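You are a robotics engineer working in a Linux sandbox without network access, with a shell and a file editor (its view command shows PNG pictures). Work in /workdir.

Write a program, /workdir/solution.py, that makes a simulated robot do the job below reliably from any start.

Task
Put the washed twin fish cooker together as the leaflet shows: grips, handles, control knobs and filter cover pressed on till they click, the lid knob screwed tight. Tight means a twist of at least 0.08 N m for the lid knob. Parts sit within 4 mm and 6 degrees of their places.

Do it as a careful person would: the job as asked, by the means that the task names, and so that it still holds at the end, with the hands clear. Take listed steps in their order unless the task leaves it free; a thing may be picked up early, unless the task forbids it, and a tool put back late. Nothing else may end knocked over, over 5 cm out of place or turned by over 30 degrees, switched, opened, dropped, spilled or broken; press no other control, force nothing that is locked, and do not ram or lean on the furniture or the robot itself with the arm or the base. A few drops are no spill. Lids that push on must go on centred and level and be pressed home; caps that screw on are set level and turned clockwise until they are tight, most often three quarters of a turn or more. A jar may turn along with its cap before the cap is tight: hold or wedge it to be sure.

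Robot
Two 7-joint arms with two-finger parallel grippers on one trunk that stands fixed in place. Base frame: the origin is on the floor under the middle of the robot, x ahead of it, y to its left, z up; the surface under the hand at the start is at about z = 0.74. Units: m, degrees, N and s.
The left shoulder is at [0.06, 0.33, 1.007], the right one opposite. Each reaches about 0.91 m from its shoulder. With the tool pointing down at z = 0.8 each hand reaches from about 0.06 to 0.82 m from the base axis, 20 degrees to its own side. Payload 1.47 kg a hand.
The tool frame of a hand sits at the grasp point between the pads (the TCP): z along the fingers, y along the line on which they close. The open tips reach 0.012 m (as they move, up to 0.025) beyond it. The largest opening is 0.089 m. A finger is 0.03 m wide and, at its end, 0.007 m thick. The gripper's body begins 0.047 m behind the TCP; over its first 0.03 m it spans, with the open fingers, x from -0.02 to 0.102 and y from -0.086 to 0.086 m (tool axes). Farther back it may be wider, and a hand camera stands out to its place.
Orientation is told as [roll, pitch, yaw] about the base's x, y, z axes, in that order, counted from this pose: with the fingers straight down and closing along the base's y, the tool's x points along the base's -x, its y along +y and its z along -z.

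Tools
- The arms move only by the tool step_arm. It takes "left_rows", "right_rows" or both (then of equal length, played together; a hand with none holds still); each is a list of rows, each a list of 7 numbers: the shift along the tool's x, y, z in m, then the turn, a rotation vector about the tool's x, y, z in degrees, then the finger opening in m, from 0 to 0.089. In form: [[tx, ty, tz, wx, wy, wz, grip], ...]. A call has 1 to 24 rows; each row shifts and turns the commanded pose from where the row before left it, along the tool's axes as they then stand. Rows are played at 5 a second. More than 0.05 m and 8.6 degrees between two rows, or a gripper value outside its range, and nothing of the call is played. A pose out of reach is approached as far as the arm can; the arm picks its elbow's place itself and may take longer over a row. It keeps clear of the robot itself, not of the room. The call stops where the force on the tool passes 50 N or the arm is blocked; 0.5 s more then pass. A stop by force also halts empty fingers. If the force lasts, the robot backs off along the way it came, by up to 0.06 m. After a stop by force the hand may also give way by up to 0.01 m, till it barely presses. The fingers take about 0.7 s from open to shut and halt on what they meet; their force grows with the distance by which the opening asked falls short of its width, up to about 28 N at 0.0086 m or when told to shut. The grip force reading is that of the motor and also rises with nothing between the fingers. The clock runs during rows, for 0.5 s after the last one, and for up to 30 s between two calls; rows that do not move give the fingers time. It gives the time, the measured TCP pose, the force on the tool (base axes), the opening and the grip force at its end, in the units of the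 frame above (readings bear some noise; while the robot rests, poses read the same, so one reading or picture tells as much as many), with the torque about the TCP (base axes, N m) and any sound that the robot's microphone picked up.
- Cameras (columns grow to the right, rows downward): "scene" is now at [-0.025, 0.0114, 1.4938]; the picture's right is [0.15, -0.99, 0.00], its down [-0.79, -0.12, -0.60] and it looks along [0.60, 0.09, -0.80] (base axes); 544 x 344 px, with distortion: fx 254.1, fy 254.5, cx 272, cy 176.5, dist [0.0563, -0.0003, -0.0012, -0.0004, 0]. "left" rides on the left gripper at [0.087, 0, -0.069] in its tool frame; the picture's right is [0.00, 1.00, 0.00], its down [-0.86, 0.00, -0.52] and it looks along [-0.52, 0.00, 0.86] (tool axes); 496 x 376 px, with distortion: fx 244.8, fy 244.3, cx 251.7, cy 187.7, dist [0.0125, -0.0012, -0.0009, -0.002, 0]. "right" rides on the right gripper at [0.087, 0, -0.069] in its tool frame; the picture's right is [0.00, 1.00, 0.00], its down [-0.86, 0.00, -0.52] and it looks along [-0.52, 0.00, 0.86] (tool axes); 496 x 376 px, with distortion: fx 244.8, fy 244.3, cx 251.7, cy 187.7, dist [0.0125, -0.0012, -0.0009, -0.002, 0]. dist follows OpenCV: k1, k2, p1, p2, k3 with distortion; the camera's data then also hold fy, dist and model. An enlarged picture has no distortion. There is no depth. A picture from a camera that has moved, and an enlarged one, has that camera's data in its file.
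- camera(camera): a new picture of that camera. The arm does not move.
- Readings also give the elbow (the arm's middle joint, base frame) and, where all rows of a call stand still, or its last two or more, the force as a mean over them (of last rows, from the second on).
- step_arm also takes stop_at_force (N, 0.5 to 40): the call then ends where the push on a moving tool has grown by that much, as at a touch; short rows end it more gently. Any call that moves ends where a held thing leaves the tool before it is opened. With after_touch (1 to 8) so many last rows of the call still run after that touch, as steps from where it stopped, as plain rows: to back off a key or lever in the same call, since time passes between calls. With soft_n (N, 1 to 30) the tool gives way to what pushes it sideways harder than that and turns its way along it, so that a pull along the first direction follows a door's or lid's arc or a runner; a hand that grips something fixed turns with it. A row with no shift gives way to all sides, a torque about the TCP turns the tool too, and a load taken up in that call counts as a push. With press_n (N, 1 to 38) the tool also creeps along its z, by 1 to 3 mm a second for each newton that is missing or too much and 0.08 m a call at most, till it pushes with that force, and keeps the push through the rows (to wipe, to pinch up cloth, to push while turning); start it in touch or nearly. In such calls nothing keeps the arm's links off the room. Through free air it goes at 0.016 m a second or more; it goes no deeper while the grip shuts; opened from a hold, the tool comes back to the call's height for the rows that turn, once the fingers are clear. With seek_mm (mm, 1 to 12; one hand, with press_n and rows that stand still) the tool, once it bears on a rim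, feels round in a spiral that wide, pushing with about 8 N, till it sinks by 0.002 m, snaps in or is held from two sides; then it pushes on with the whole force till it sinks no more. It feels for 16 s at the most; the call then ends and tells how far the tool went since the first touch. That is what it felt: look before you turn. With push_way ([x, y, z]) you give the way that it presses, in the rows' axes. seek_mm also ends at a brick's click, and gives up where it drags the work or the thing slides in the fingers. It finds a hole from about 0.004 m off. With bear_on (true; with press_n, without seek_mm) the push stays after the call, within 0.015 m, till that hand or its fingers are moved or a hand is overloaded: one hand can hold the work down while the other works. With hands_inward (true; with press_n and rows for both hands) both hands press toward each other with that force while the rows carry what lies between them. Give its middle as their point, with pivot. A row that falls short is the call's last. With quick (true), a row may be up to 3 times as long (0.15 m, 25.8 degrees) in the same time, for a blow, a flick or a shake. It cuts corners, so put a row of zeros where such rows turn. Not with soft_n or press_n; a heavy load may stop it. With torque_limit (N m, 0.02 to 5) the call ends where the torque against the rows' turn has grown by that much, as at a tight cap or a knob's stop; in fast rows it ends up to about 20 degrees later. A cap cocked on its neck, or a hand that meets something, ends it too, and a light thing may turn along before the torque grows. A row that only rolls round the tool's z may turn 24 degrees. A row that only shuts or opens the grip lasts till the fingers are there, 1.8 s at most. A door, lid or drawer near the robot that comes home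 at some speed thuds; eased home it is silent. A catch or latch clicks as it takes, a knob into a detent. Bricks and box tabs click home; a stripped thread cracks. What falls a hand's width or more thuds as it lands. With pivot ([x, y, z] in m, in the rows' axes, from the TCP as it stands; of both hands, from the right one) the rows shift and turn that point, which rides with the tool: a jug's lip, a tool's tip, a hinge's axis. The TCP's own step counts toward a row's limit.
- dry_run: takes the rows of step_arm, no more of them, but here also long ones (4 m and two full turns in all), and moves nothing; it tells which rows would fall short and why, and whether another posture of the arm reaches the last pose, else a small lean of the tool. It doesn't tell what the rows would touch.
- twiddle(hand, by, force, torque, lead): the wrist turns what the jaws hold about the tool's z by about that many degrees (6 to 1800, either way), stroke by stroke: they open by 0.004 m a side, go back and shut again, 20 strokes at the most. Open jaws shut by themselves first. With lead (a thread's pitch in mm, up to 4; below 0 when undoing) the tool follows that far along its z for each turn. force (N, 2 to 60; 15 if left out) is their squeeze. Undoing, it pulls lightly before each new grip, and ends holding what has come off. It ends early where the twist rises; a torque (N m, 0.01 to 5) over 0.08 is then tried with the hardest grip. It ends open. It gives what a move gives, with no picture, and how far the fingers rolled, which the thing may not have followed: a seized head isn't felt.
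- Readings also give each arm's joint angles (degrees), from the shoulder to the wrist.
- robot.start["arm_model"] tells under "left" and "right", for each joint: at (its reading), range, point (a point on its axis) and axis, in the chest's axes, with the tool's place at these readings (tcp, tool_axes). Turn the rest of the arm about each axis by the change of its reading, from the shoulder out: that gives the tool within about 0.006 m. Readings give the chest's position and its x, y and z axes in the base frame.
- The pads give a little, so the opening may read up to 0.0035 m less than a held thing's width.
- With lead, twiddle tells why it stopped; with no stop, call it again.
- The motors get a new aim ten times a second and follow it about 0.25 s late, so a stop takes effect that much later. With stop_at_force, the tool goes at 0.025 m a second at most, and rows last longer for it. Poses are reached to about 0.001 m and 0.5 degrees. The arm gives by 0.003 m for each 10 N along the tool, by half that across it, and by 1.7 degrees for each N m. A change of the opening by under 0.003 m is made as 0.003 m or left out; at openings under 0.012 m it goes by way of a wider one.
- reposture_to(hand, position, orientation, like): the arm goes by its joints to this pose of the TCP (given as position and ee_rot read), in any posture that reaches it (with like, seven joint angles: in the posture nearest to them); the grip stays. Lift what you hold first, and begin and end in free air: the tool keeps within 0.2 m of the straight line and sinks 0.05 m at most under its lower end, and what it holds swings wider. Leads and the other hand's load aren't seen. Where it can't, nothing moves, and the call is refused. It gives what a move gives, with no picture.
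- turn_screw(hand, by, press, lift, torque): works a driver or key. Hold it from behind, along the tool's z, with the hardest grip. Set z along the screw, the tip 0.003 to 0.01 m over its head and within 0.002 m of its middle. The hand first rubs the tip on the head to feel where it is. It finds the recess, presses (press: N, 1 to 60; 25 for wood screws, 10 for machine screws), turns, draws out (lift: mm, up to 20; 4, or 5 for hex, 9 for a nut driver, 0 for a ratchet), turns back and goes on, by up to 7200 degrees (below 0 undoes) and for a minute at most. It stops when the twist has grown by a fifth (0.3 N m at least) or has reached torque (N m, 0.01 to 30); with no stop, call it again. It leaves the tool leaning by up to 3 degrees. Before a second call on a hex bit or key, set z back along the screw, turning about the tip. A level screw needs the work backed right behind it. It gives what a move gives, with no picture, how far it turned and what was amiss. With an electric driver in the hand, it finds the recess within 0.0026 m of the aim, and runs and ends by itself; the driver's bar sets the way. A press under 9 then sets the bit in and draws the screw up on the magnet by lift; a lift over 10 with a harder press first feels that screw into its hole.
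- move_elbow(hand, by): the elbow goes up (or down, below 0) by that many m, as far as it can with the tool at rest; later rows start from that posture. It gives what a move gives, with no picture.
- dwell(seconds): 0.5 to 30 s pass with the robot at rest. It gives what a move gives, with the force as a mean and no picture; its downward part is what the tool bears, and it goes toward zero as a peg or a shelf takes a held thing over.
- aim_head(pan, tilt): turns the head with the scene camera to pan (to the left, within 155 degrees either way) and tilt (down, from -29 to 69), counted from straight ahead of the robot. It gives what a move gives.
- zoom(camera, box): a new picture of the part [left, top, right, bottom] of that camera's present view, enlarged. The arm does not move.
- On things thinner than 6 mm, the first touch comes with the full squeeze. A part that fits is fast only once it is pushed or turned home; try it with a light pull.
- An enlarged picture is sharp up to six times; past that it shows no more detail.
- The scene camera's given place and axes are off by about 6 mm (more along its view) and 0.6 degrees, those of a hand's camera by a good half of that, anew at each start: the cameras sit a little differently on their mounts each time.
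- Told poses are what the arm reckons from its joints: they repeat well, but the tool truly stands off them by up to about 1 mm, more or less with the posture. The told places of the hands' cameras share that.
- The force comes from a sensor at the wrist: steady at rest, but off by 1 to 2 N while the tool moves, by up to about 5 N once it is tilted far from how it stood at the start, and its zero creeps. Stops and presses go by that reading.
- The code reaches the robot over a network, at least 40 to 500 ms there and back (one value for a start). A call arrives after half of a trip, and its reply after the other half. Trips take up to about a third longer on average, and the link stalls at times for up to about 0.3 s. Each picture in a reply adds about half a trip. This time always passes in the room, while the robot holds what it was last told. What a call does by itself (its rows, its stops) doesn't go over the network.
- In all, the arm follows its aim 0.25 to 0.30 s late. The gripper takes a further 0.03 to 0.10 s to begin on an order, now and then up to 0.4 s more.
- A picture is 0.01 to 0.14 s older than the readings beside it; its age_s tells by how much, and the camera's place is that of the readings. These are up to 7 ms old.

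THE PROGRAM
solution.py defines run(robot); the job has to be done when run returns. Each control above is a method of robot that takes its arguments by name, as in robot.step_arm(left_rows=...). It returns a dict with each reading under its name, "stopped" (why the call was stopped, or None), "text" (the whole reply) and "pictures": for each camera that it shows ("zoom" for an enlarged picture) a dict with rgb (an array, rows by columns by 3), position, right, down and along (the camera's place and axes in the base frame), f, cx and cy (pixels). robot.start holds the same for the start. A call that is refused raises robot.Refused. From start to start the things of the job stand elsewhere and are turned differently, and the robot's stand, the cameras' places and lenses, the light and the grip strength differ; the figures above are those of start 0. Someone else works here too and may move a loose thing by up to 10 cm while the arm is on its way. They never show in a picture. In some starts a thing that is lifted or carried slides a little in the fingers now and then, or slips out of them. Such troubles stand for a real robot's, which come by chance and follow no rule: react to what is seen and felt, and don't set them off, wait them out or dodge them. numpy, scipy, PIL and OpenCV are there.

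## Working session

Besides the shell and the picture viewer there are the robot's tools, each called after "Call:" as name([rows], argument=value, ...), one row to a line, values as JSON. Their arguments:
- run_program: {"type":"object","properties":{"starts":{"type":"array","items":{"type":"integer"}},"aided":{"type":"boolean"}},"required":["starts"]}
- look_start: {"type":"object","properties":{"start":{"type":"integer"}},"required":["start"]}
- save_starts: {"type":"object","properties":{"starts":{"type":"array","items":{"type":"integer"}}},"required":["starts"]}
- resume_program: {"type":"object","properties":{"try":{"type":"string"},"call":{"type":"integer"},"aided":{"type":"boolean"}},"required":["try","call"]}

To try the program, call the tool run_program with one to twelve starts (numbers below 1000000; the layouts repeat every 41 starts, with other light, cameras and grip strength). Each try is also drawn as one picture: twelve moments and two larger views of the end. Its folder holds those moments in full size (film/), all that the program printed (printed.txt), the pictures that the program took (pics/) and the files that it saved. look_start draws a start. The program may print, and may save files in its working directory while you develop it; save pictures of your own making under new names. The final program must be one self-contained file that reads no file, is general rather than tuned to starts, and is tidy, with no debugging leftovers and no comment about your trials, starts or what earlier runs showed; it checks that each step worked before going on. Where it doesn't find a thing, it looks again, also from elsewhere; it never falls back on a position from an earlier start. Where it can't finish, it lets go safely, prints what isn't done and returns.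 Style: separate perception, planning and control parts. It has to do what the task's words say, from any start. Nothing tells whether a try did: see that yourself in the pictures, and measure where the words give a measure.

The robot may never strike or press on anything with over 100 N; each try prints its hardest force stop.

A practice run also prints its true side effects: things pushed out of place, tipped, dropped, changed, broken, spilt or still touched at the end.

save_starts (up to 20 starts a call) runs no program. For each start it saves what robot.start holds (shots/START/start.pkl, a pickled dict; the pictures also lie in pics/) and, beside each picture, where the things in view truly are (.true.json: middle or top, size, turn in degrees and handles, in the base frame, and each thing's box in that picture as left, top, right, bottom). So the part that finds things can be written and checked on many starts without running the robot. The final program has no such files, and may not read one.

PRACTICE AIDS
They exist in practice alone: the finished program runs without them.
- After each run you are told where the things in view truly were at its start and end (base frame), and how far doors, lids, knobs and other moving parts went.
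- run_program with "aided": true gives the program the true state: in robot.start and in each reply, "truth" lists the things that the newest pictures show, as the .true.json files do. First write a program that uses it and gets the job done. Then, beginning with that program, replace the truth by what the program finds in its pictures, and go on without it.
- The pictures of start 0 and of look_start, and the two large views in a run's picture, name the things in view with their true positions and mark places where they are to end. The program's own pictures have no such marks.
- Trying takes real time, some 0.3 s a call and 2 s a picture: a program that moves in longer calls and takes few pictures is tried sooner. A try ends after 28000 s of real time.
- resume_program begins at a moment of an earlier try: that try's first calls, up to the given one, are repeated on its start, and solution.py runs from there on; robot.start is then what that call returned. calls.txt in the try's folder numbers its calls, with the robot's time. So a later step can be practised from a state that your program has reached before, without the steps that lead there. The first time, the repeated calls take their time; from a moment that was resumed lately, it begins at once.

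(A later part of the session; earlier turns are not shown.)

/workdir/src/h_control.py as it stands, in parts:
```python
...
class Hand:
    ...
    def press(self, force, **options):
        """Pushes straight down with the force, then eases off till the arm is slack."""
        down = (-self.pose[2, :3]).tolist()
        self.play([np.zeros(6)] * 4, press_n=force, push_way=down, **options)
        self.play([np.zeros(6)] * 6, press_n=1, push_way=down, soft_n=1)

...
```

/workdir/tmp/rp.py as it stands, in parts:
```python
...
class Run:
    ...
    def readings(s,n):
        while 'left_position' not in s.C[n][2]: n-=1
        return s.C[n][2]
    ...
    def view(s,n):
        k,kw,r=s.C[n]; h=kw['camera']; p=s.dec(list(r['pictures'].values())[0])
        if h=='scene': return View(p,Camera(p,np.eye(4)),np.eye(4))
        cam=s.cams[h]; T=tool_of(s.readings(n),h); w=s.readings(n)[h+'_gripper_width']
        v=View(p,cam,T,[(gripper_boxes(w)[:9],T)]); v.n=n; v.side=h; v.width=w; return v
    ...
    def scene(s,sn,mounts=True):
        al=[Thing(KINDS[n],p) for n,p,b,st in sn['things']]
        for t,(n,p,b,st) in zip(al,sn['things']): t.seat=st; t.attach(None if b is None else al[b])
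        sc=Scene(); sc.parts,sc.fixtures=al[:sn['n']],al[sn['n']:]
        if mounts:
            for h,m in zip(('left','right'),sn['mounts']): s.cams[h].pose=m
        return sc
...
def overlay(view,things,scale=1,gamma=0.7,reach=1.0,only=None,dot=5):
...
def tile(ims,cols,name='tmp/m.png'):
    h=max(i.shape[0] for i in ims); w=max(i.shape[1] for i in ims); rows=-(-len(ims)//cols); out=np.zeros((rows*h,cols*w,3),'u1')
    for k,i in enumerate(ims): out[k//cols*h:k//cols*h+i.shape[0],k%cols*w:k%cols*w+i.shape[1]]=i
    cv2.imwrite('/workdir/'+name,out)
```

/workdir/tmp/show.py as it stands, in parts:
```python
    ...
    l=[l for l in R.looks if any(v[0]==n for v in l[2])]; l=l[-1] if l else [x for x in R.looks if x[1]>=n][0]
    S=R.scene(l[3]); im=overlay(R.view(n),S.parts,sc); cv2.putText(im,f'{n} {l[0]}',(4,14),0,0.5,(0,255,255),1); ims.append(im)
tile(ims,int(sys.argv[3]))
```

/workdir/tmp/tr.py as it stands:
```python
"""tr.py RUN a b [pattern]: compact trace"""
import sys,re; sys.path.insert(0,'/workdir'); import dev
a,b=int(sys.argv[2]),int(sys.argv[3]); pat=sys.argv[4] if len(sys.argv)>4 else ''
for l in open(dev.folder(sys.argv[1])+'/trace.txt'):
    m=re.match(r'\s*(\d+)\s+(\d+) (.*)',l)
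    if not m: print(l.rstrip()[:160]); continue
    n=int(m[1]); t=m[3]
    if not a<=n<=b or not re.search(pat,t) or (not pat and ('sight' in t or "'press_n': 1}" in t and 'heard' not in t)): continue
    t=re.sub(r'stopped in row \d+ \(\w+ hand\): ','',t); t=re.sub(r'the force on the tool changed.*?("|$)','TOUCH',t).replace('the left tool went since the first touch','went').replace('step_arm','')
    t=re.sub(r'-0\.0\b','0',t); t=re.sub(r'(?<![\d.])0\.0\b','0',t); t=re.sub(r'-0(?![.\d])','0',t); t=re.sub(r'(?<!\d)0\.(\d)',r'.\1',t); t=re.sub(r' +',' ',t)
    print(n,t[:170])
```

View /workdir/runs/024_start0/film.png

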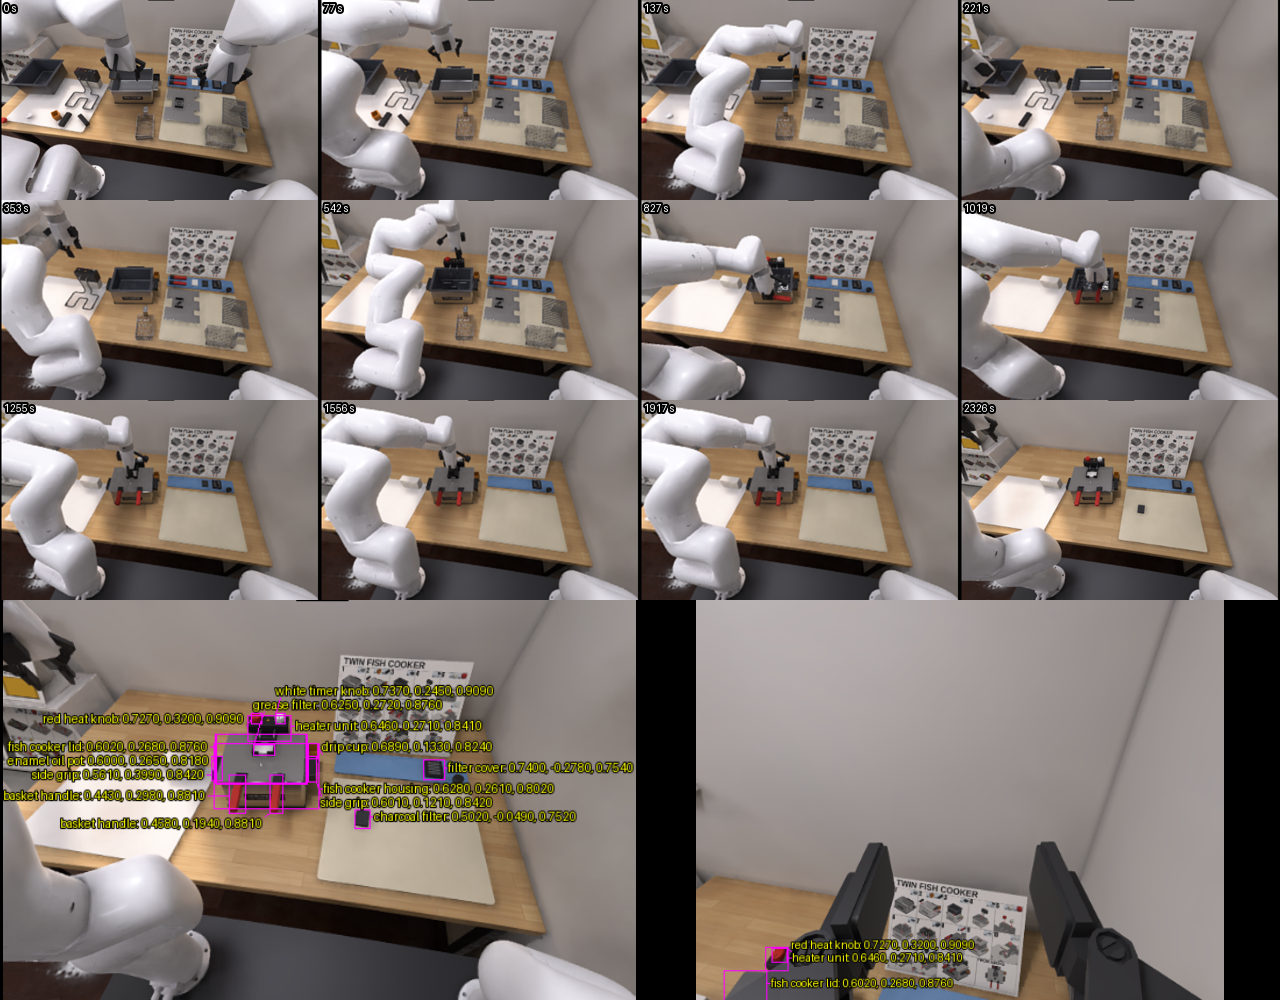

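```bash
cd /workdir && python tmp/tr.py 024_start0 100 127; echo; python tmp/tr.py 024_start0 168 232 | grep -v "^1[0-9][0-9] load"; echo;  python tmp/tr.py 024_start0 327 412
```

```text
102  load .58 (0 0 0)[0 0 0] ERR(0 -1 0)y0t0/0
102  gauge housing .59 (.1 .2 0)[0 0 -.1]ERR(-2 0 0)y-1t0/0
104  > (564.5 399.6 862.1) F [.2, .2, .6] w 84.0 ["TOUCH]
104  landed False (0 .4 13.2)[.1 .1 .1]
105  > {'press_n': 8, 'seek_mm': 5} (564.7 397.2 850.5) F [-.5, .4, 1.4] w 84.0 ['went: [.0001, -.0024, -.0117]', 'it sank and bears again, or is held from two sides; the com
106  landed True (2.4 .3 2.6)[0 .3 -.1]
107  > {'press_n': 24} (564.7 397.6 849.1) F [-5.0, -.2, 20.4] w 84.0 ['heard: snap']
113  gauge housing .63 (.4 -.2 0)[0 0 1.7]ERR(0 0 0)y0t0/0
113  gauge side grip .00 (0 0 0)[0 0 0]ERR(-1 0 0)y1t0/0 seat (0 0 0)[0 0 0]
113 STEP 2 side grip real 236s
113  plan left FINAL hold (0 0 18)y0t180 tilt 0 open 89/84 to (603 122 830)y-81t0 .3s
117  measure side grip .88 (332 594 748)y88t0 (-.2 .6 -.2)[0 0 .5] ERR(0 1 0)y0t0/0
119  measure side grip .00 (332 594 748)y88t0 (0 -.1 0)[0 0 .1] ERR(-18 67 0)y7t0/0
119 SETBACK the side grip isn't where it was
123  gauge housing .73 (0 .3 0)[0 0 -.2]ERR(0 0 0)y0t0/0
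127  measure side grip .00 (332 596 748)y90t0 (0 2.2 0)[0 0 2.0] ERR(-18 69 0)y9t0/0
127  measure side grip .78 (350 526 748)y80t0 (.5 1.7 -2.2)[7.9 -2.4 -.3] ERR(0 -1 0)y-1t0/0
127  plan left FINAL hold (0 0 18)y0t180 tilt 0 open 89/84 to (603 122 830)y99t0 .3s

168  gripped 13.5 27.6 [-.9, -.3, .7]
172  load .69 (-4.9 .8 5.4)[-.6 -.2 -.2] ERR(3 6 -2)y0t0/1
178  > (510.1 249.7 890.7) F [2.1, .1, -4.2] w 14.0 ["TOUCH]
178  landed False (1.7 .3 25.4)[.2 -.3 0]
179  > {'press_n': 8, 'seek_mm': 5} (505.5 251.4 868.0) F [-.4, 0, -1.9] w 14.0 ['went: [-.0045, .0016, -.0226]', 'it sank and bears again, or is held from two sides; the com
180  landed True (-1.3 4.0 13.1)[5.1 .1 0]
185  gauge housing .77 (-1.1 .1 0)[0 0 0]ERR(1 1 0)y0t0/0
185  gauge pot .70 (-.5 0 0)[0 0 -.1]ERR(0 1 0)y0t0/0 seat (-.1 -.5 0)[0 0 -.1]
188  gauge housing .68 (.1 -.3 0)[0 0 -.1]ERR(1 1 0)y0t0/0
188  gauge pot .86 (.1 0 0)[0 0 .1]ERR(0 0 0)y0t0/0 seat (-.1 -.4 0)[0 0 0]
188 STEP 4 heater real 361s
188  plan left FINAL hold (0 88 122)y180t180 tilt 0 open 70/48 to (644 271 772)y-82t0 .4s
191  measure heater .66 (523 561 748)y-92t0 (.1 .2 .2)[0 -.3 .2] ERR(-1 0 0)y0t0/0
194  measure heater .65 (523 561 748)y-92t0 (-.1 .2 0)[0 .2 -.2] ERR(-1 0 0)y0t0/0
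199  gripped 48.0 27.8 [1.2, -.2, 1.9]
202  load .50 (.1 0 0)[0 .1 0] ERR(-1 0 0)y0t2/2
206  load .50 (.3 .1 .1)[0 .1 0] ERR(-1 1 0)y0t0/0
209  > (731.9 283.4 894.7) F [-.1, -.1, -4.0] w 48.0 ["TOUCH]
209  landed True (0 .4 0)[.1 .1 0]
209  landed True (0 .4 0)[.1 .1 0]
213  gauge housing .44 (.3 0 0)[0 0 -.1]ERR(1 1 0)y0t0/0
213  gauge heater .45 (.2 -.1 0)[0 0 .2]ERR(-1 0 0)y0t0/0 seat (.2 .2 0)[0 0 .2]
213 STEP 5 red knob real 402s
213  plan left stage hold (-4 2 33)y150t170 tilt 20 open 52/30 to (425 775 748)y0t0 .9s
217  measure red knob .70 (282 912 743)y-104t18 (.2 -3.2 -3.7)[-48.8 17.4 -86.8] ERR(1 0 -3)y27t18/31
217  plan left stage hold (0 -4 33)y90t170 tilt 9 open 52/30 to (425 775 748)y-120t0 .8s
220  measure red knob .62 (284 913 748)y-126t0 (1.6 .4 4.5)[-1.9 -18.2 -21.2] ERR(0 0 1)y5t0/31
220  plan left FINAL hold (0 0 30)y180t180 tilt 0 open 52/30 to (726 321 900)y-82t0 .4s
223  measure red knob .71 (286 911 743)y-132t19 (2.0 -1.8 -5.4)[-3.9 -18.2 -6.3] ERR(-1 -1 -4)y-1t19/31
223  plan left stage hold (0 4 31)y-90t170 tilt 11 open 52/30 to (425 775 748)y-120t0 .8s
226  measure red knob .78 (287 912 747)y-132t28 (1.2 .7 4.2)[2.6 -9.6 -2.1] ERR(-1 -1 -1)y-1t28/31
226  plan left stage hold (-1 2 30)y120t175 tilt 23 open 52/30 to (425 775 748)y-150t0 .8s
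229  measure red knob .80 (288 913 747)y-132t30 (.9 1.0 .3)[1.7 -2.1 .4] ERR(-1 0 -1)y-1t30/31
232  measure red knob .81 (288 913 748)y-131t31 (.7 .2 .6)[.4 -1.4 .5] ERR(0 0 0)y0t31/31

327  gauge housing .49 (-.6 .2 0)[0 0 -.2]ERR(-1 0 1)y0t0/0
327  gauge white knob .80 (0 .2 0)[0 0 0]ERR(0 0 0)y1t0/0 seat (-.2 0 0)[0 0 0]
327 STEP 7 guard real 575s
327  plan left stage hold (0 -5 51)y-90t130 tilt 50 open 26/4 to (425 575 748)y180t0 1.6s
331  measure guard .00 (531 -365 748)y173t0 (0 0 .3)[.1 .1 0] ERR(1 0 0)y0t0/0
336  measure guard .48 (531 -365 748)y173t0 (-.1 -.3 0)[0 0 .2] ERR(1 0 0)y0t0/0
336  plan left stage hold (0 -5 51)y-90t130 tilt 50 open 26/4 to (425 575 748)y180t0 1.6s
339  measure guard .00 (531 -365 748)y173t0 (0 0 0)[0 0 0] ERR(1 0 0)y0t0/0
339  measure guard .37 (628 -397 740)y90t0 (-1.2 -1.3 -6.5)[-.4 -.3 1.1] ERR(98 -32 -8)y-83t0/0
339 SETBACK no hand can take the guard where it lies
341  gauge housing .50 (.7 .6 0)[0 0 -.3]ERR(-1 0 0)y0t0/0
347  measure guard .11 (631 -396 745)y90t2 (2.7 1.3 5.3)[-2.1 .4 -.7] ERR(101 -30 -3)y-83t2/0
347  measure guard .49 (525 -365 748)y173t0 (-.6 -1.5 6.6)[2.7 4.5 1.1] ERR(-5 0 -1)y0t0/0
347  plan right stage hold (0 0 60)y-90t180 tilt 0 open 26/4 to (375 275 740)y180t0 1.0s
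350  measure guard .40 (527 -366 740)y173t0 (1.6 -.9 -8.1)[0 -.1 .3] ERR(-3 -1 -9)y0t0/0
350  plan right stage hold (0 0 60)y-90t180 tilt 0 open 26/4 to (375 275 740)y180t0 1.0s
352  measure guard .41 (527 -366 740)y173t0 (0 .1 0)[0 0 0] ERR(-3 -1 -9)y0t0/0
355  measure guard .41 (526 -366 742)y173t2 (-.7 -.4 2.4)[-.1 -1.5 0] ERR(-5 -1 -6)y0t2/0
362  gripped 4.0 26.7 [.3, .1, 1.9]
367  load .64 (-.9 -.7 2.0)[.5 -.6 0] ERR(0 -2 -9)y0t1/1
371  > (375.4 275.8 794.2) F [-.5, -.1, .2] w 4.0 ["TOUCH]
375  plan left FINAL hold (0 0 60)y90t180 tilt 0 open 26/4 to (595 263 786)y-82t0 .4s
383  measure guard .52 (375 279 740)y-180t0 (-.5 4.3 -.2)[0 0 0] ERR(0 2 -1)y0t0/0
386  measure guard .53 (375 278 740)y180t0 (.4 -.9 0)[0 0 -.1] ERR(0 1 -1)y0t0/0
393  gripped 4.0 26.4 [.1, 0, .9]
396  load .42 (0 -.1 0)[.1 0 0] ERR(0 0 -1)y0t0/0
399  load .48 (0 0 0)[.1 0 0] ERR(-1 0 -1)y0t0/0
403  load .47 (0 0 0)[0 0 0] ERR(-1 0 -1)y0t0/0
407  > (595.5 263.2 845.4) F [-1.5, .1, 2.3] w 4.0 ["TOUCH]
407  landed True (.1 1.0 -.5)[.1 -.1 .2]
407  landed True (.1 1.0 -.5)[.1 -.1 .2]
410  gauge housing .56 (.8 .2 0)[0 0 .1]ERR(0 1 0)y0t0/0
410  gauge guard .52 (.2 .1 0)[0 0 0]ERR(-1 0 -1)y0t0/0 seat (0 .2 0)[0 0 0]
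412  gauge housing .60 (0 0 0)[0 0 .1]ERR(0 1 0)y0t0/0
412  gauge guard .69 (-.1 -.1 0)[0 0 0]ERR(-1 0 -1)y0t0/0 seat (0 0 0)[0 0 .1]
412 STEP 8 basket real 730s
412  plan left FINAL hold (0 -60 88)y90t175 tilt 5 open 46/24 to (584 315 789)y-82t0 .4s
```

```bash
cd /workdir && python tmp/tr.py 024_start0 413 565 | grep -v "gauge housing"
```

```text
415  measure basket .50 (341 139 740)y98t0 (.9 -.5 -.4)[0 0 .1] ERR(1 0 0)y0t0/0
418  measure basket .52 (340 139 740)y98t0 (-.9 -.4 -.1)[0 0 .3] ERR(0 -1 0)y0t0/0
425  gripped 24.0 27.8 [-.3, -.4, .8]
429  load .66 (0 0 0)[0 0 0] ERR(0 1 -1)y0t0/0
434  load .57 (0 -.1 0)[0 0 0] ERR(1 1 -1)y0t0/0
436  load .62 (1.4 .2 -2.9)[.1 1.9 .1] ERR(1 0 2)y0t2/0
439  load .63 (0 0 0)[0 0 0] ERR(1 1 2)y0t0/2
440  > (526.9 306.2 876.8) F [.2, -.2, 1.0] w 24.0 ["TOUCH]
440  landed True (.3 .7 .3)[.2 0 .3]
440  landed True (.3 .7 .3)[.2 0 .3]
443  gauge basket .64 (.6 -.1 0)[0 0 .1]ERR(1 0 0)y0t0/0 seat (.2 .5 0)[0 0 .1]
445  gauge basket .56 (.1 -.3 0)[0 0 0]ERR(1 0 0)y0t0/0 seat (.5 .6 0)[0 0 .1]
445 STEP 9 basket real 804s
445  plan left FINAL hold (0 -61 88)y90t180 tilt 0 open 46/24 to (599 210 789)y-82t0 .3s
448  measure basket .57 (340 -250 748)y0t0 (.7 -.3 -.3)[-.1 0 -.6] ERR(1 0 0)y0t0/0
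451  measure basket .53 (340 -249 748)y0t0 (-.4 .8 0)[0 0 .1] ERR(1 1 0)y0t0/0
458  gripped 24.0 27.7 [-.3, -.1, .9]
462  load .61 (0 -.1 0)[0 0 0] ERR(2 0 0)y0t0/0
467  load .60 (0 -.2 -.1)[0 0 -.1] ERR(1 0 0)y0t0/0
468  > (539.5 201.9 877.2) F [.2, -.3, .4] w 24.0 ["TOUCH]
468  landed True (-.1 1.1 .2)[.2 0 0]
468  landed True (-.1 1.1 .2)[.2 0 0]
473  gauge basket .68 (.4 0 0)[0 0 -.1]ERR(1 0 0)y0t0/0 seat (.1 .4 0)[0 0 -.1]
475  gauge basket .53 (.2 -.1 0)[0 0 0]ERR(1 -1 0)y0t0/0 seat (.2 .5 0)[0 0 -.1]
475 STEP 10 handle real 868s
475  plan left stage hold (0 47 30)y-90t175 tilt 5 open 46/24 to (425 175 740)y0t0 1.0s
478  measure handle .83 (713 -13 748)y0t0 (-.1 -.1 0)[0 0 -.1] ERR(0 0 0)y0t0/0
481  measure handle .81 (713 -13 748)y0t0 (0 -.1 0)[0 0 0] ERR(0 0 0)y0t0/0
486  gripped 24.0 28.2 [0, .1, .3]
490  load .72 (0 0 0)[0 0 0] ERR(0 0 0)y0t0/0
494  > (426.0 221.3 771.1) F [0, -.2, .1] w 24.0 ["TOUCH]
498  plan left FINAL hold (0 47 30)y90t175 tilt 5 open 37/24 to (455 296 872)y-82t0 .1s
503  measure handle .92 (426 175 740)y0t0 (0 .3 0)[0 0 0] ERR(0 1 0)y0t0/0
506  measure handle .88 (426 175 740)y0t0 (0 0 0)[0 0 0] ERR(0 1 0)y0t0/0
513  gripped 24.0 27.0 [.1, -.2, .6]
516  load .68 (0 0 0)[0 0 0] ERR(1 0 0)y-1t0/0
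516  gauge basket .61 (-.2 0 0)[0 0 .1]ERR(1 0 0)y0t0/0 seat (.5 .5 0)[0 0 .2]
521  load .66 (0 0 0)[0 0 0] ERR(1 1 0)y-1t0/0
521  gauge basket .64 (-.2 -.1 0)[0 0 0]ERR(1 0 0)y0t0/0 seat (.5 .3 0)[0 0 .2]
525  load .64 (0 0 0)[0 0 0] ERR(0 1 0)y-1t0/0
525  gauge basket .62 (-.1 0 0)[0 0 -.1]ERR(1 1 0)y0t0/0 seat (.5 .2 0)[0 0 .1]
526  > (501.0 302.4 913.0) F [0, .3, 1.1] w 24.0 ["TOUCH]
526  landed False (.3 .1 10.9)[-.2 0 0]
527  > {'press_n': 8, 'seek_mm': 5} (496.6 305.5 913.0) F [-.9, -2.8, 9.2] w 24.0 ['went: [-.0048, .0031, 0]']
528  landed False (-4.1 -5.0 10.6)[.4 0 -.1]
532  load .62 (0 0 0)[0 0 0] ERR(1 1 -1)y-1t0/0
532  gauge basket .65 (-4.4 -2.1 0)[0 0 -4.6]ERR(1 1 0)y0t0/0 seat (2.0 -4.4 0)[0 0 -4.5]
536  load .67 (0 0 0)[0 0 0] ERR(1 0 0)y0t0/0
536  gauge basket .63 (0 -.1 0)[0 0 0]ERR(1 1 0)y0t0/0 seat (2.1 -4.4 0)[0 0 -4.5]
540  load .69 (0 0 0)[0 0 0] ERR(1 0 0)y-1t0/0
540  gauge basket .63 (0 .1 0)[0 0 0]ERR(1 1 0)y0t0/0 seat (2.0 -4.4 0)[0 0 -4.5]
544  > (495.7 308.1 903.3) F [.2, 0, 1.2] w 24.0 ["TOUCH]
544  landed True (-.7 -.3 1.1)[.1 0 .2]
544  landed True (-.7 -.3 1.1)[.1 0 .2]
545  > {'press_n': 24} (496.5 308.1 902.2) F [-3.7, -.2, 21.4] w 24.0 ['heard: snap']
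549  gauge handle .69 (-3.3 -.1 0)[0 0 .5]ERR(1 0 0)y0t0/0 seat (-.1 -3.3 0)[0 0 .5]
551  gauge basket .58 (.3 .1 0)[0 0 0]ERR(3 0 0)y0t0/0 seat (2.0 -4.1 0)[0 0 -4.5]
565  gauge basket .54 (-.3 0 -.1)[0 0 -.2]ERR(1 0 0)y0t0/0 seat (-.1 0 0)[0 0 0]
565 STEP 11 handle real 1052s
565  plan left stage hold (-5 45 34)y-90t168 tilt 12 open 50/28 to (425 175 740)y0t0 .6s
```

```bash
cd /workdir && python tmp/tr.py 024_start0 600 712 | grep -v "gauge housing"; echo ...; python tmp/tr.py 024_start0 733 856 | grep -v "gauge housing"
```

```text
602  gripped 24.0 28.0 [.1, -.2, .8]
605  load .80 (0 0 0)[0 0 0] ERR(1 0 0)y0t0/0
605  gauge basket .76 (.1 0 0)[0 0 0]ERR(1 0 0)y0t0/0 seat (.2 .7 0)[0 0 0]
610  load .75 (0 0 0)[0 0 0] ERR(1 0 -1)y0t0/0
610  gauge basket .81 (-2.5 -.1 0)[0 0 .2]ERR(-2 0 0)y0t0/0 seat (-.1 -1.8 0)[0 0 .2]
614  load .76 (0 0 0)[0 0 0] ERR(1 0 -1)y0t0/0
614  gauge basket .78 (.4 .1 0)[0 0 0]ERR(-1 0 0)y0t0/0 seat (-.2 -1.4 0)[0 0 .2]
618  > (510.7 197.9 903.1) F [-.2, -.2, 1.3] w 24.0 ["TOUCH]
618  landed True (.1 .3 .9)[-.1 0 -.1]
618  landed True (.1 .3 .9)[-.1 0 -.1]
619  > {'press_n': 24} (511.8 197.5 902.0) F [-5.8, 2.0, 22.0] w 24.0 ['heard: snap']
625  gauge handle .68 (-.7 -.1 0)[0 0 .1]ERR(2 0 0)y0t0/0 seat (0 -.7 0)[0 0 .1]
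628  gauge basket .56 (-.4 .3 0)[0 0 -.2]ERR(0 -1 0)y0t0/0 seat (-.6 -1.8 0)[0 0 0]
643  gauge basket .55 (.3 -.3 -.1)[0 0 -.2]ERR(1 1 0)y0t0/0 seat (.2 .6 0)[0 0 -.1]
643 STEP 12 lid real 1180s
643  plan left FINAL hold (0 23 32)y90t175 tilt 5 open 88/66 to (600 264 861)y-82t0 .3s
646  measure lid .83 (536 -55 748)y0t0 (-.1 -.3 -.1)[0 0 0] ERR(0 0 -1)y0t0/0
649  measure lid .81 (536 -55 748)y0t0 (-.1 .3 0)[.1 0 -.1] ERR(0 0 -1)y0t0/0
656  gripped 66.0 28.2 [.2, .1, .6]
659  load .70 (0 0 0)[0 0 0] ERR(1 0 0)y0t0/0
664  load .69 (0 0 0)[0 0 0] ERR(1 1 0)y0t0/0
668  load .69 (0 0 0)[0 0 0] ERR(0 0 0)y-1t0/0
672  > (621.6 267.6 892.9) F [.2, -.3, -2.4] w 66.0 ["TOUCH]
672  landed True (-.2 -.2 .2)[.1 0 .1]
672  landed True (-.2 -.2 .2)[.1 0 .1]
677  gauge lid .80 (-.1 .2 0)[0 0 -.1]ERR(0 1 -1)y0t0/0 seat (-.2 -.1 0)[0 0 -.1]
679  gauge lid .90 (.1 .2 0)[0 0 .1]ERR(1 0 -1)y0t0/0 seat (-.3 0 0)[0 0 0]
679 STEP 13 grease filter real 1245s
679  plan right stage hold (2 0 29)y180t175 tilt 5 open 63/41 to (525 0 748)y180t0 .4s
684  measure grease filter .83 (740 -130 748)y180t0 (-.8 .1 -.2)[0 0 0] ERR(0 0 0)y0t0/0
687  measure grease filter .89 (740 -130 748)y-180t0 (.6 .2 .1)[0 0 0] ERR(0 0 0)y0t0/0
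694  gripped 40.8 27.9 [-.1, .6, -.1]
698  load .79 (0 0 0)[0 0 0] ERR(1 -1 -1)y0t0/0
702  > (523.9 .7 775.9) F [-.1, .7, .1] w 40.8 ["TOUCH]
704  plan left FINAL hold (0 0 27)y180t180 tilt 0 open 63/41 to (621 267 891)y-82t0 .2s
709  measure grease filter .70 (523 1 748)y180t0 (-1.9 1.0 0)[0 0 -.1] ERR(-2 0 0)y0t0/0
709  measure grease filter .70 (523 1 748)y0t0 (-1.1 .1 -.6)[-.2 7.9 0] ERR(-2 0 0)y0t0/0
709  plan left FINAL hold (0 0 24)y-90t180 tilt 0 open 79/57 to (621 267 891)y98t0 .2s
712  measure grease filter .90 (525 2 747)y0t11 (1.7 .2 -.8)[-10.8 .5 .1] ERR(0 1 -1)y0t11/0
712  plan left stage hold (0 -2 28)y-90t175 tilt 6 open 79/57 to (525 0 748)y0t0 .5s
...
736  measure grease filter .71 (526 0 748)y0t0 (1.0 -.4 0)[0 0 .5] ERR(0 0 0)y0t0/0
736  measure grease filter .71 (526 0 748)y0t0 (-.5 0 -1.0)[-.1 1.1 0] ERR(0 0 0)y0t0/0
739  measure grease filter .85 (526 1 748)y0t0 (.3 .4 0)[0 0 0] ERR(0 1 0)y0t0/0
746  gripped 41.3 28.0 [.4, -.5, 1.2]
749  load .73 (0 0 0)[0 0 0] ERR(1 0 0)y0t0/0
749  gauge lid .77 (-.1 .1 0)[0 0 0]ERR(0 1 -1)y0t0/0 seat (-.4 0 0)[0 0 0]
754  load .83 (0 0 0)[0 0 0] ERR(0 -1 0)y0t0/0
754  gauge lid .76 (0 0 0)[0 0 0]ERR(1 1 -1)y0t0/0 seat (-.5 -.1 0)[0 0 .1]
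758  load .82 (0 0 0)[0 0 0] ERR(0 0 0)y0t0/0
758  gauge lid .78 (-.1 0 0)[0 0 0]ERR(0 1 -1)y0t0/0 seat (-.5 -.2 0)[0 0 .1]
762  > (620.5 267.5 915.1) F [0, -.2, 1.3] w 41.3 ["TOUCH]
762  landed False (.6 -.1 16.0)[.1 0 .1]
763  > {'press_n': 8, 'seek_mm': 5} (615.8 269.2 914.8) F [4.6, -5.7, 9.5] w 40.8 ['went: [-.0054, .0015, 0]']
764  landed False (-1.3 -3.9 16.1)[.6 -.5 -.4]
767  load .81 (0 0 0)[0 0 0] ERR(1 0 0)y1t1/1
767  gauge lid .76 (-.1 .3 0)[0 0 .3]ERR(0 0 -1)y0t0/0 seat (-.8 -.3 0)[0 0 .4]
771  load .80 (0 0 0)[0 0 0] ERR(0 0 0)y0t0/0
771  gauge lid .79 (0 0 0)[0 0 0]ERR(0 0 -1)y0t0/0 seat (-.8 -.3 0)[0 0 .4]
772  > (618.3 268.1 914.9) F [-.2, -.3, 1.1] w 40.8 ["TOUCH]
772  landed True (0 1.1 15.8)[.3 -.1 -.3]
772  landed True (0 1.1 15.8)[.3 -.1 -.3]
775  gauge grease filter .75 (.5 .3 0)[0 0 -.1]ERR(0 0 0)y1t0/0 seat (-.2 .6 0)[0 0 -.1]
775 STEP 14 charcoal filter real 1447s
775  plan right stage hold (0 0 26)y90t180 tilt 0 open 79/57 to (500 -50 748)y0t0 .5s
780  measure charcoal filter .89 (741 -201 748)y0t0 (.2 -1.1 .2)[0 0 -.2] ERR(1 -1 0)y0t0/0
783  measure charcoal filter .87 (740 -200 748)y0t0 (-.6 .8 0)[0 0 0] ERR(0 0 0)y0t0/0
790  gripped 56.8 28.2 [.1, .4, -.3]
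793  load .91 (0 0 0)[0 0 0] ERR(1 -1 0)y0t0/0
797  > (501.3 -48.9 773.9) F [-.1, .3, .1] w 56.8 ["TOUCH]
800  plan left FINAL hold (0 0 27)y0t180 tilt 0 open 63/41 to (618 268 891)y-82t0 .2s
805  measure charcoal filter .90 (500 -49 748)y0t0 (-.2 .5 0)[0 0 .1] ERR(0 0 0)y0t0/0
808  measure charcoal filter .92 (500 -49 748)y0t0 (-.3 .3 0)[0 0 0] ERR(0 0 0)y0t0/0
813  gripped 40.8 27.9 [0, -.5, .6]
816  load .72 (0 0 0)[0 0 0] ERR(0 0 0)y0t0/0
816  gauge lid .76 (0 .1 0)[0 0 .1]ERR(0 1 -1)y0t0/0 seat (-1.0 -.3 0)[0 0 .5]
821  load .62 (0 0 0)[0 0 0] ERR(0 0 0)y1t0/0
821  gauge lid .80 (0 0 0)[0 0 0]ERR(0 0 -1)y0t0/0 seat (-1.0 -.4 0)[0 0 .5]
825  > (618.5 266.8 914.9) F [-.1, 0, 1.6] w 40.8 ["TOUCH]
825  landed False (.6 .9 7.3)[-.2 -.1 -.1]
826  > {'press_n': 8, 'seek_mm': 5} (620.3 259.8 915.2) F [7.6, 5.7, 7.8] w 40.8 ['went: [.0019, -.007, .0004]']
827  landed False (7.7 1.3 7.8)[-.2 .1 2.7]
831  load .64 (0 0 0)[0 0 0] ERR(1 1 0)y0t0/0
831  gauge lid .82 (1.4 -6.6 0)[0 0 .1]ERR(1 0 -1)y0t0/0 seat (5.8 .1 0)[0 0 .6]
834  load .60 (0 0 0)[0 0 0] ERR(0 0 0)y0t0/0
834  gauge lid .80 (-.1 0 0)[0 0 .1]ERR(1 0 -1)y0t0/0 seat (5.7 0 0)[0 0 .6]
838  > (620.5 260.6 915.2) F [-.2, -.8, 1.1] w 40.8 ["TOUCH]
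838  landed False (.2 .3 7.6)[0 -.3 .3]
839  > {'press_n': 8, 'seek_mm': 5} (616.7 264.2 915.5) F [9.3, -4.5, 7.8] w 40.8 ['went: [-.0039, .0035, .0006]']
840  landed False (-5.5 -2.1 7.4)[.1 -.3 1.3]
844  load .65 (0 0 0)[0 0 0] ERR(0 0 0)y1t0/0
844  gauge lid .80 (-1.4 2.7 0)[0 0 1.1]ERR(0 1 -1)y0t0/0 seat (2.8 -1.0 0)[0 0 1.7]
846  load .61 (0 0 0)[0 0 0] ERR(1 1 0)y0t0/0
846  gauge lid .82 (0 .1 0)[0 0 0]ERR(0 1 -1)y0t0/0 seat (2.8 -1.0 0)[0 0 1.7]
850  > (619.4 265.6 914.9) F [.3, -.5, 1.4] w 40.8 ["TOUCH]
850  landed False (-.3 1.0 7.3)[.1 -.3 .4]
851  > {'press_n': 8, 'seek_mm': 5} (617.4 262.0 915.1) F [.9, -2.1, 10.4] w 40.8 ['went: [-.002, -.0034, .0001]']
852  landed False (2.0 -.3 8.5)[.8 -.5 .6]
855 SETBACK the charcoal filter doesn't go in
```

```bash
cd /workdir && python tmp/tr.py 024_start0 55 75 | grep -v "measure"; echo; python tmp/tr.py 024_start4 55 137 | grep -v "measure\|landed True"; echo; python tmp/tr.py 024_start4 185 234 | grep -v "measure\|landed True"; python tmp/tr.py 024_start4 300 327
```

```text
58  gripped 42.8 28.0 [.1, -.2, 0]
62  load .76 (0 0 0)[0 0 0] ERR(1 0 0)y0t0/0
62  gauge housing .61 (.1 -.1 .7)[-.1 .2 0]ERR(1 0 0)y0t0/0
65  load .77 (0 0 0)[0 0 0] ERR(1 1 0)y0t0/0
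65  gauge housing .50 (.2 .6 0)[0 0 -.2]ERR(1 0 0)y0t0/0
69  > (692.6 132.3 848.6) F [.1, .1, .4] w 42.8 ["TOUCH]
69  landed True (.4 -.4 0)[0 0 .2]
69  landed True (.4 -.4 0)[0 0 .2]
74  gauge housing .50 (.1 .2 0)[0 0 0]ERR(1 1 0)y0t0/0
74  gauge drip cup .64 (-.4 2.0 0)[0 0 -.1]ERR(1 3 -1)y0t0/0 seat (-2.0 -.1 0)[0 0 -.1]
74 STEP 1 side grip real 161s
74  plan left FINAL hold (0 0 18)y0t180 tilt 0 open 89/84 to (565 399 830)y-82t0 .5s

58  gripped 43.1 28.0 [.1, -.2, .3]
62  load .74 (0 0 0)[0 0 0] ERR(0 0 -1)y-1t0/0
62  gauge housing .53 (0 .3 .8)[.1 .1 -.1]ERR(1 1 0)y0t0/0
67  load .67 (0 0 0)[0 0 0] ERR(0 1 -1)y-1t0/0
67  gauge housing .55 (.2 -.2 0)[0 0 .1]ERR(1 1 0)y0t0/0
71  load .71 (-.4 .2 1.1)[-.5 .7 0] ERR(-1 0 -2)y-1t0/1
71  gauge housing .51 (.2 -.2 0)[0 0 .2]ERR(1 1 0)y0t0/0
75  load .72 (0 0 0)[0 0 0] ERR(-1 0 -2)y-1t0/1
75  gauge housing .52 (-.2 -.2 0)[0 0 .1]ERR(1 1 0)y0t0/0
79  > (655.4 252.0 849.0) F [-.1, -.2, .8] w 43.1 ["TOUCH]
84  gauge housing .58 (-.2 .1 0)[0 0 -.1]ERR(1 1 0)y0t0/0
84  gauge drip cup .71 (.2 .1 0)[0 0 0]ERR(0 0 -1)y-1t0/0 seat (.1 .1 0)[0 0 0]
84 STEP 1 side grip real 177s
84  plan left FINAL hold (0 0 18)y0t180 tilt 0 open 89/84 to (360 236 830)y-15t0 .3s
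91 SETBACK the side grip isn't where it was
97  gauge housing .73 (-.2 .1 0)[0 0 -.2]ERR(1 1 0)y0t0/0
102  plan left FINAL hold (0 0 18)y0t180 tilt 0 open 89/84 to (360 237 830)y-15t0 .2s
115  gripped 84.0 28.4 [-.1, -.2, .3]
119  load .66 (0 0 0)[0 0 0] ERR(1 0 0)y0t0/0
119  gauge housing .59 (1.0 .6 0)[0 0 .2]ERR(2 2 0)y0t0/0
122  load .50 (0 0 0)[0 0 0] ERR(0 0 0)y0t0/0
122  gauge housing .63 (.4 .2 0)[0 0 -.3]ERR(2 2 0)y0t0/0
126  load .54 (0 0 0)[0 0 0] ERR(1 0 0)y0t0/0
126  gauge housing .64 (-.1 -.3 0)[0 0 -.3]ERR(2 1 1)y0t0/0
129  load .49 (0 0 0)[0 0 0] ERR(0 0 0)y0t0/0
129  gauge housing .65 (-.1 -.1 0)[0 0 0]ERR(2 1 1)y0t0/0
130  > (363.0 238.1 860.5) F [.2, -.2, .3] w 84.0 ["TOUCH]
130  landed False (.8 .4 12.8)[.1 0 -.2]
131  > {'press_n': 8, 'seek_mm': 5} (361.6 235.9 847.5) F [.9, -.6, .2] w 84.0 ['went: [-.0015, -.0021, -.0128]', 'heard: snap', 'it sank and bears again, or is held from two
137  gauge housing .58 (-.5 -.1 0)[0 0 -.3]ERR(2 1 1)y-1t0/0
137  gauge side grip .00 (0 0 0)[0 0 0]ERR(1 3 0)y-1t0/0 seat (0 0 0)[0 0 0]
137 STEP 2 side grip real 264s
137  plan left FINAL hold (0 0 18)y0t180 tilt 0 open 89/84 to (631 164 830)y-16t0 .2s

185  gripped 14.1 27.7 [-.3, -.3, -.7]
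189  load .53 (-3.5 0 2.6)[-.1 -.2 0] ERR(-3 5 1)y1t0/2
195  > (475.5 130.0 889.2) F [1.1, 1.9, -5.7] w 14.1 ["TOUCH]
195  landed False (-1.0 -2.2 26.3)[-.1 .3 -.1]
196  > {'press_n': 8, 'seek_mm': 5} (478.7 129.6 866.4) F [3.2, .4, -.9] w 15.6 ['went: [.0036, .003, -.0049]']
202  gauge housing .76 (4.3 1.8 0)[0 0 -.9]ERR(0 1 0)y1t0/0
202  gauge pot .78 (.1 0 0)[0 0 0]ERR(0 0 0)y0t0/0 seat (.1 0 0)[0 0 0]
205  gauge housing .57 (-.3 -.2 0)[0 0 .1]ERR(-1 0 0)y1t0/0
205  gauge pot .87 (-.1 -.1 0)[0 0 0]ERR(0 0 0)y0t0/0 seat (.1 -.1 0)[0 0 0]
205 STEP 4 heater real 409s
205  plan left FINAL hold (0 88 122)y0t180 tilt 0 open 70/48 to (516 264 772)y-16t0 .4s
218  gripped 48.0 27.6 [-1.1, -.8, 3.8]
221  load .51 (-.1 0 0)[0 0 0] ERR(1 0 0)y0t0/1
223  load .50 (0 0 0)[0 0 0] ERR(1 0 0)y0t0/0
227  > (539.1 349.5 914.9) F [.6, -.4, -4.5] w 48.0 ["TOUCH]
227  landed False (-.4 .3 20.3)[-.1 -.1 0]
228  > {'press_n': 8, 'seek_mm': 5} (543.6 348.5 894.9) F [.2, -.4, -3.1] w 48.0 ['went: [.0035, -.0009, -.0197]', 'it sank and bears again, or is held from two sides; the co
234  gauge housing .43 (2.6 -.2 0)[0 0 -.7]ERR(2 0 1)y1t0/0
234  gauge heater .46 (.1 -.1 0)[0 0 .2]ERR(-1 0 0)y0t0/0 seat (.2 -.1 0)[0 0 .2]
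234 STEP 5 red knob real 461s
234  plan left FINAL hold (0 0 30)y0t180 tilt 0 open 52/30 to (507 359 900)y-16t0 .6s
300  gauge housing .47 (0 .3 0)[0 0 0]ERR(0 1 1)y0t0/0
300  gauge white knob .79 (0 .5 0)[0 0 0]ERR(0 1 0)y0t0/0 seat (-.1 .5 0)[0 0 0]
300 STEP 7 guard real 586s
300  plan right stage hold (0 0 60)y90t180 tilt 0 open 26/4 to (450 -250 748)y180t0 1.2s
305  measure guard .53 (491 -368 745)y164t2 (-.3 0 -2.7)[1.0 -1.3 -.3] ERR(-1 0 -3)y0t2/0
308  measure guard .56 (492 -368 740)y164t0 (1.5 .9 -5.5)[-1.0 1.5 .2] ERR(1 1 -9)y0t0/0
308 SETBACK the guard isn't where it was
315  gauge housing .50 (.1 .2 0)[0 0 .1]ERR(0 1 1)y0t0/0
321  measure guard .51 (491 -369 748)y164t0 (-1.3 -1.1 8.3)[0 -.1 .1] ERR(0 0 -1)y0t0/0
321  plan right stage hold (0 0 60)y90t180 tilt 0 open 26/4 to (450 -250 748)y180t0 1.2s
324  measure guard .52 (491 -369 745)y164t2 (-.3 .1 -3.2)[.9 -1.2 -.3] ERR(-1 0 -4)y0t2/0
326  measure guard .56 (492 -368 740)y164t0 (1.2 .8 -5.1)[-.8 1.3 .1] ERR(1 1 -9)y0t0/0
326 SETBACK the guard isn't where it was
```

```bash
cd /workdir/tmp && python - <<'EOF'
from rp import *
ims=[]
for run,ns in (('024_start4',(119,122,137,205)),('024_start0',(113,102))):
    R=Run(run)
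    for n in ns:
        l=[l for l in R.looks if any(v[0]==n for v in l[2])][-1]; S=R.scene(l[3]); im=overlay(R.view(n),S.parts,1.3); cv2.putText(im,f'{n} {l[0]}',(4,14),0,0.5,(0,255,255),1); ims.append(im)
    if run=='024_start0':
        for n in range(107,114):
            nm,k,r=R.C[n]; print(n,nm,{a:(b if not a.endswith('rows') else (len(b),[round(sum(x[i] for x in b)*1000,1) for i in range(3)],b[-1][6])) for a,b in k.items() if a!='push_way'},r.get('left_position'),r.get('left_wrist_force'),r.get('left_gripper_width'))
tile(ims,2)
EOF
```

```text
107 step_arm {'left_rows': (4, [0.0, 0.0, 0.0], 0.0), 'press_n': 24, 'soft_n': 2} [0.5647, 0.3976, 0.8491] [-5.0, -0.2, 20.4] 0.084
108 step_arm {'left_rows': (6, [0.0, 0.0, 0.0], 0.0), 'press_n': 1, 'soft_n': 1} [0.5611, 0.397, 0.8489] [-3.5, 0.1, 4.3] 0.084
109 step_arm {'left_rows': (1, [0.0, 0.0, 0.0], 0.089)} [0.5608, 0.397, 0.8489] [0.0, 0.2, 0.5] 0.0887
110 step_arm {'left_rows': (3, [0.0, 0.0, -45.0], 0.089)} [0.5614, 0.3963, 0.8945] [0.2, 0.1, 0.2] 0.0887
111 step_arm {'left_rows': (2, [-0.6, 0.7, 0.6], 0.089)} [0.5604, 0.3974, 0.8932] [0.0, -0.2, 0.5] 0.0887
112 step_arm {'left_rows': (2, [0.6, -0.2, -0.7], 0.089)} [0.5608, 0.3964, 0.8938] [0.0, 0.0, 0.3] 0.0887
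113 camera {'camera': 'left'} None None None
```

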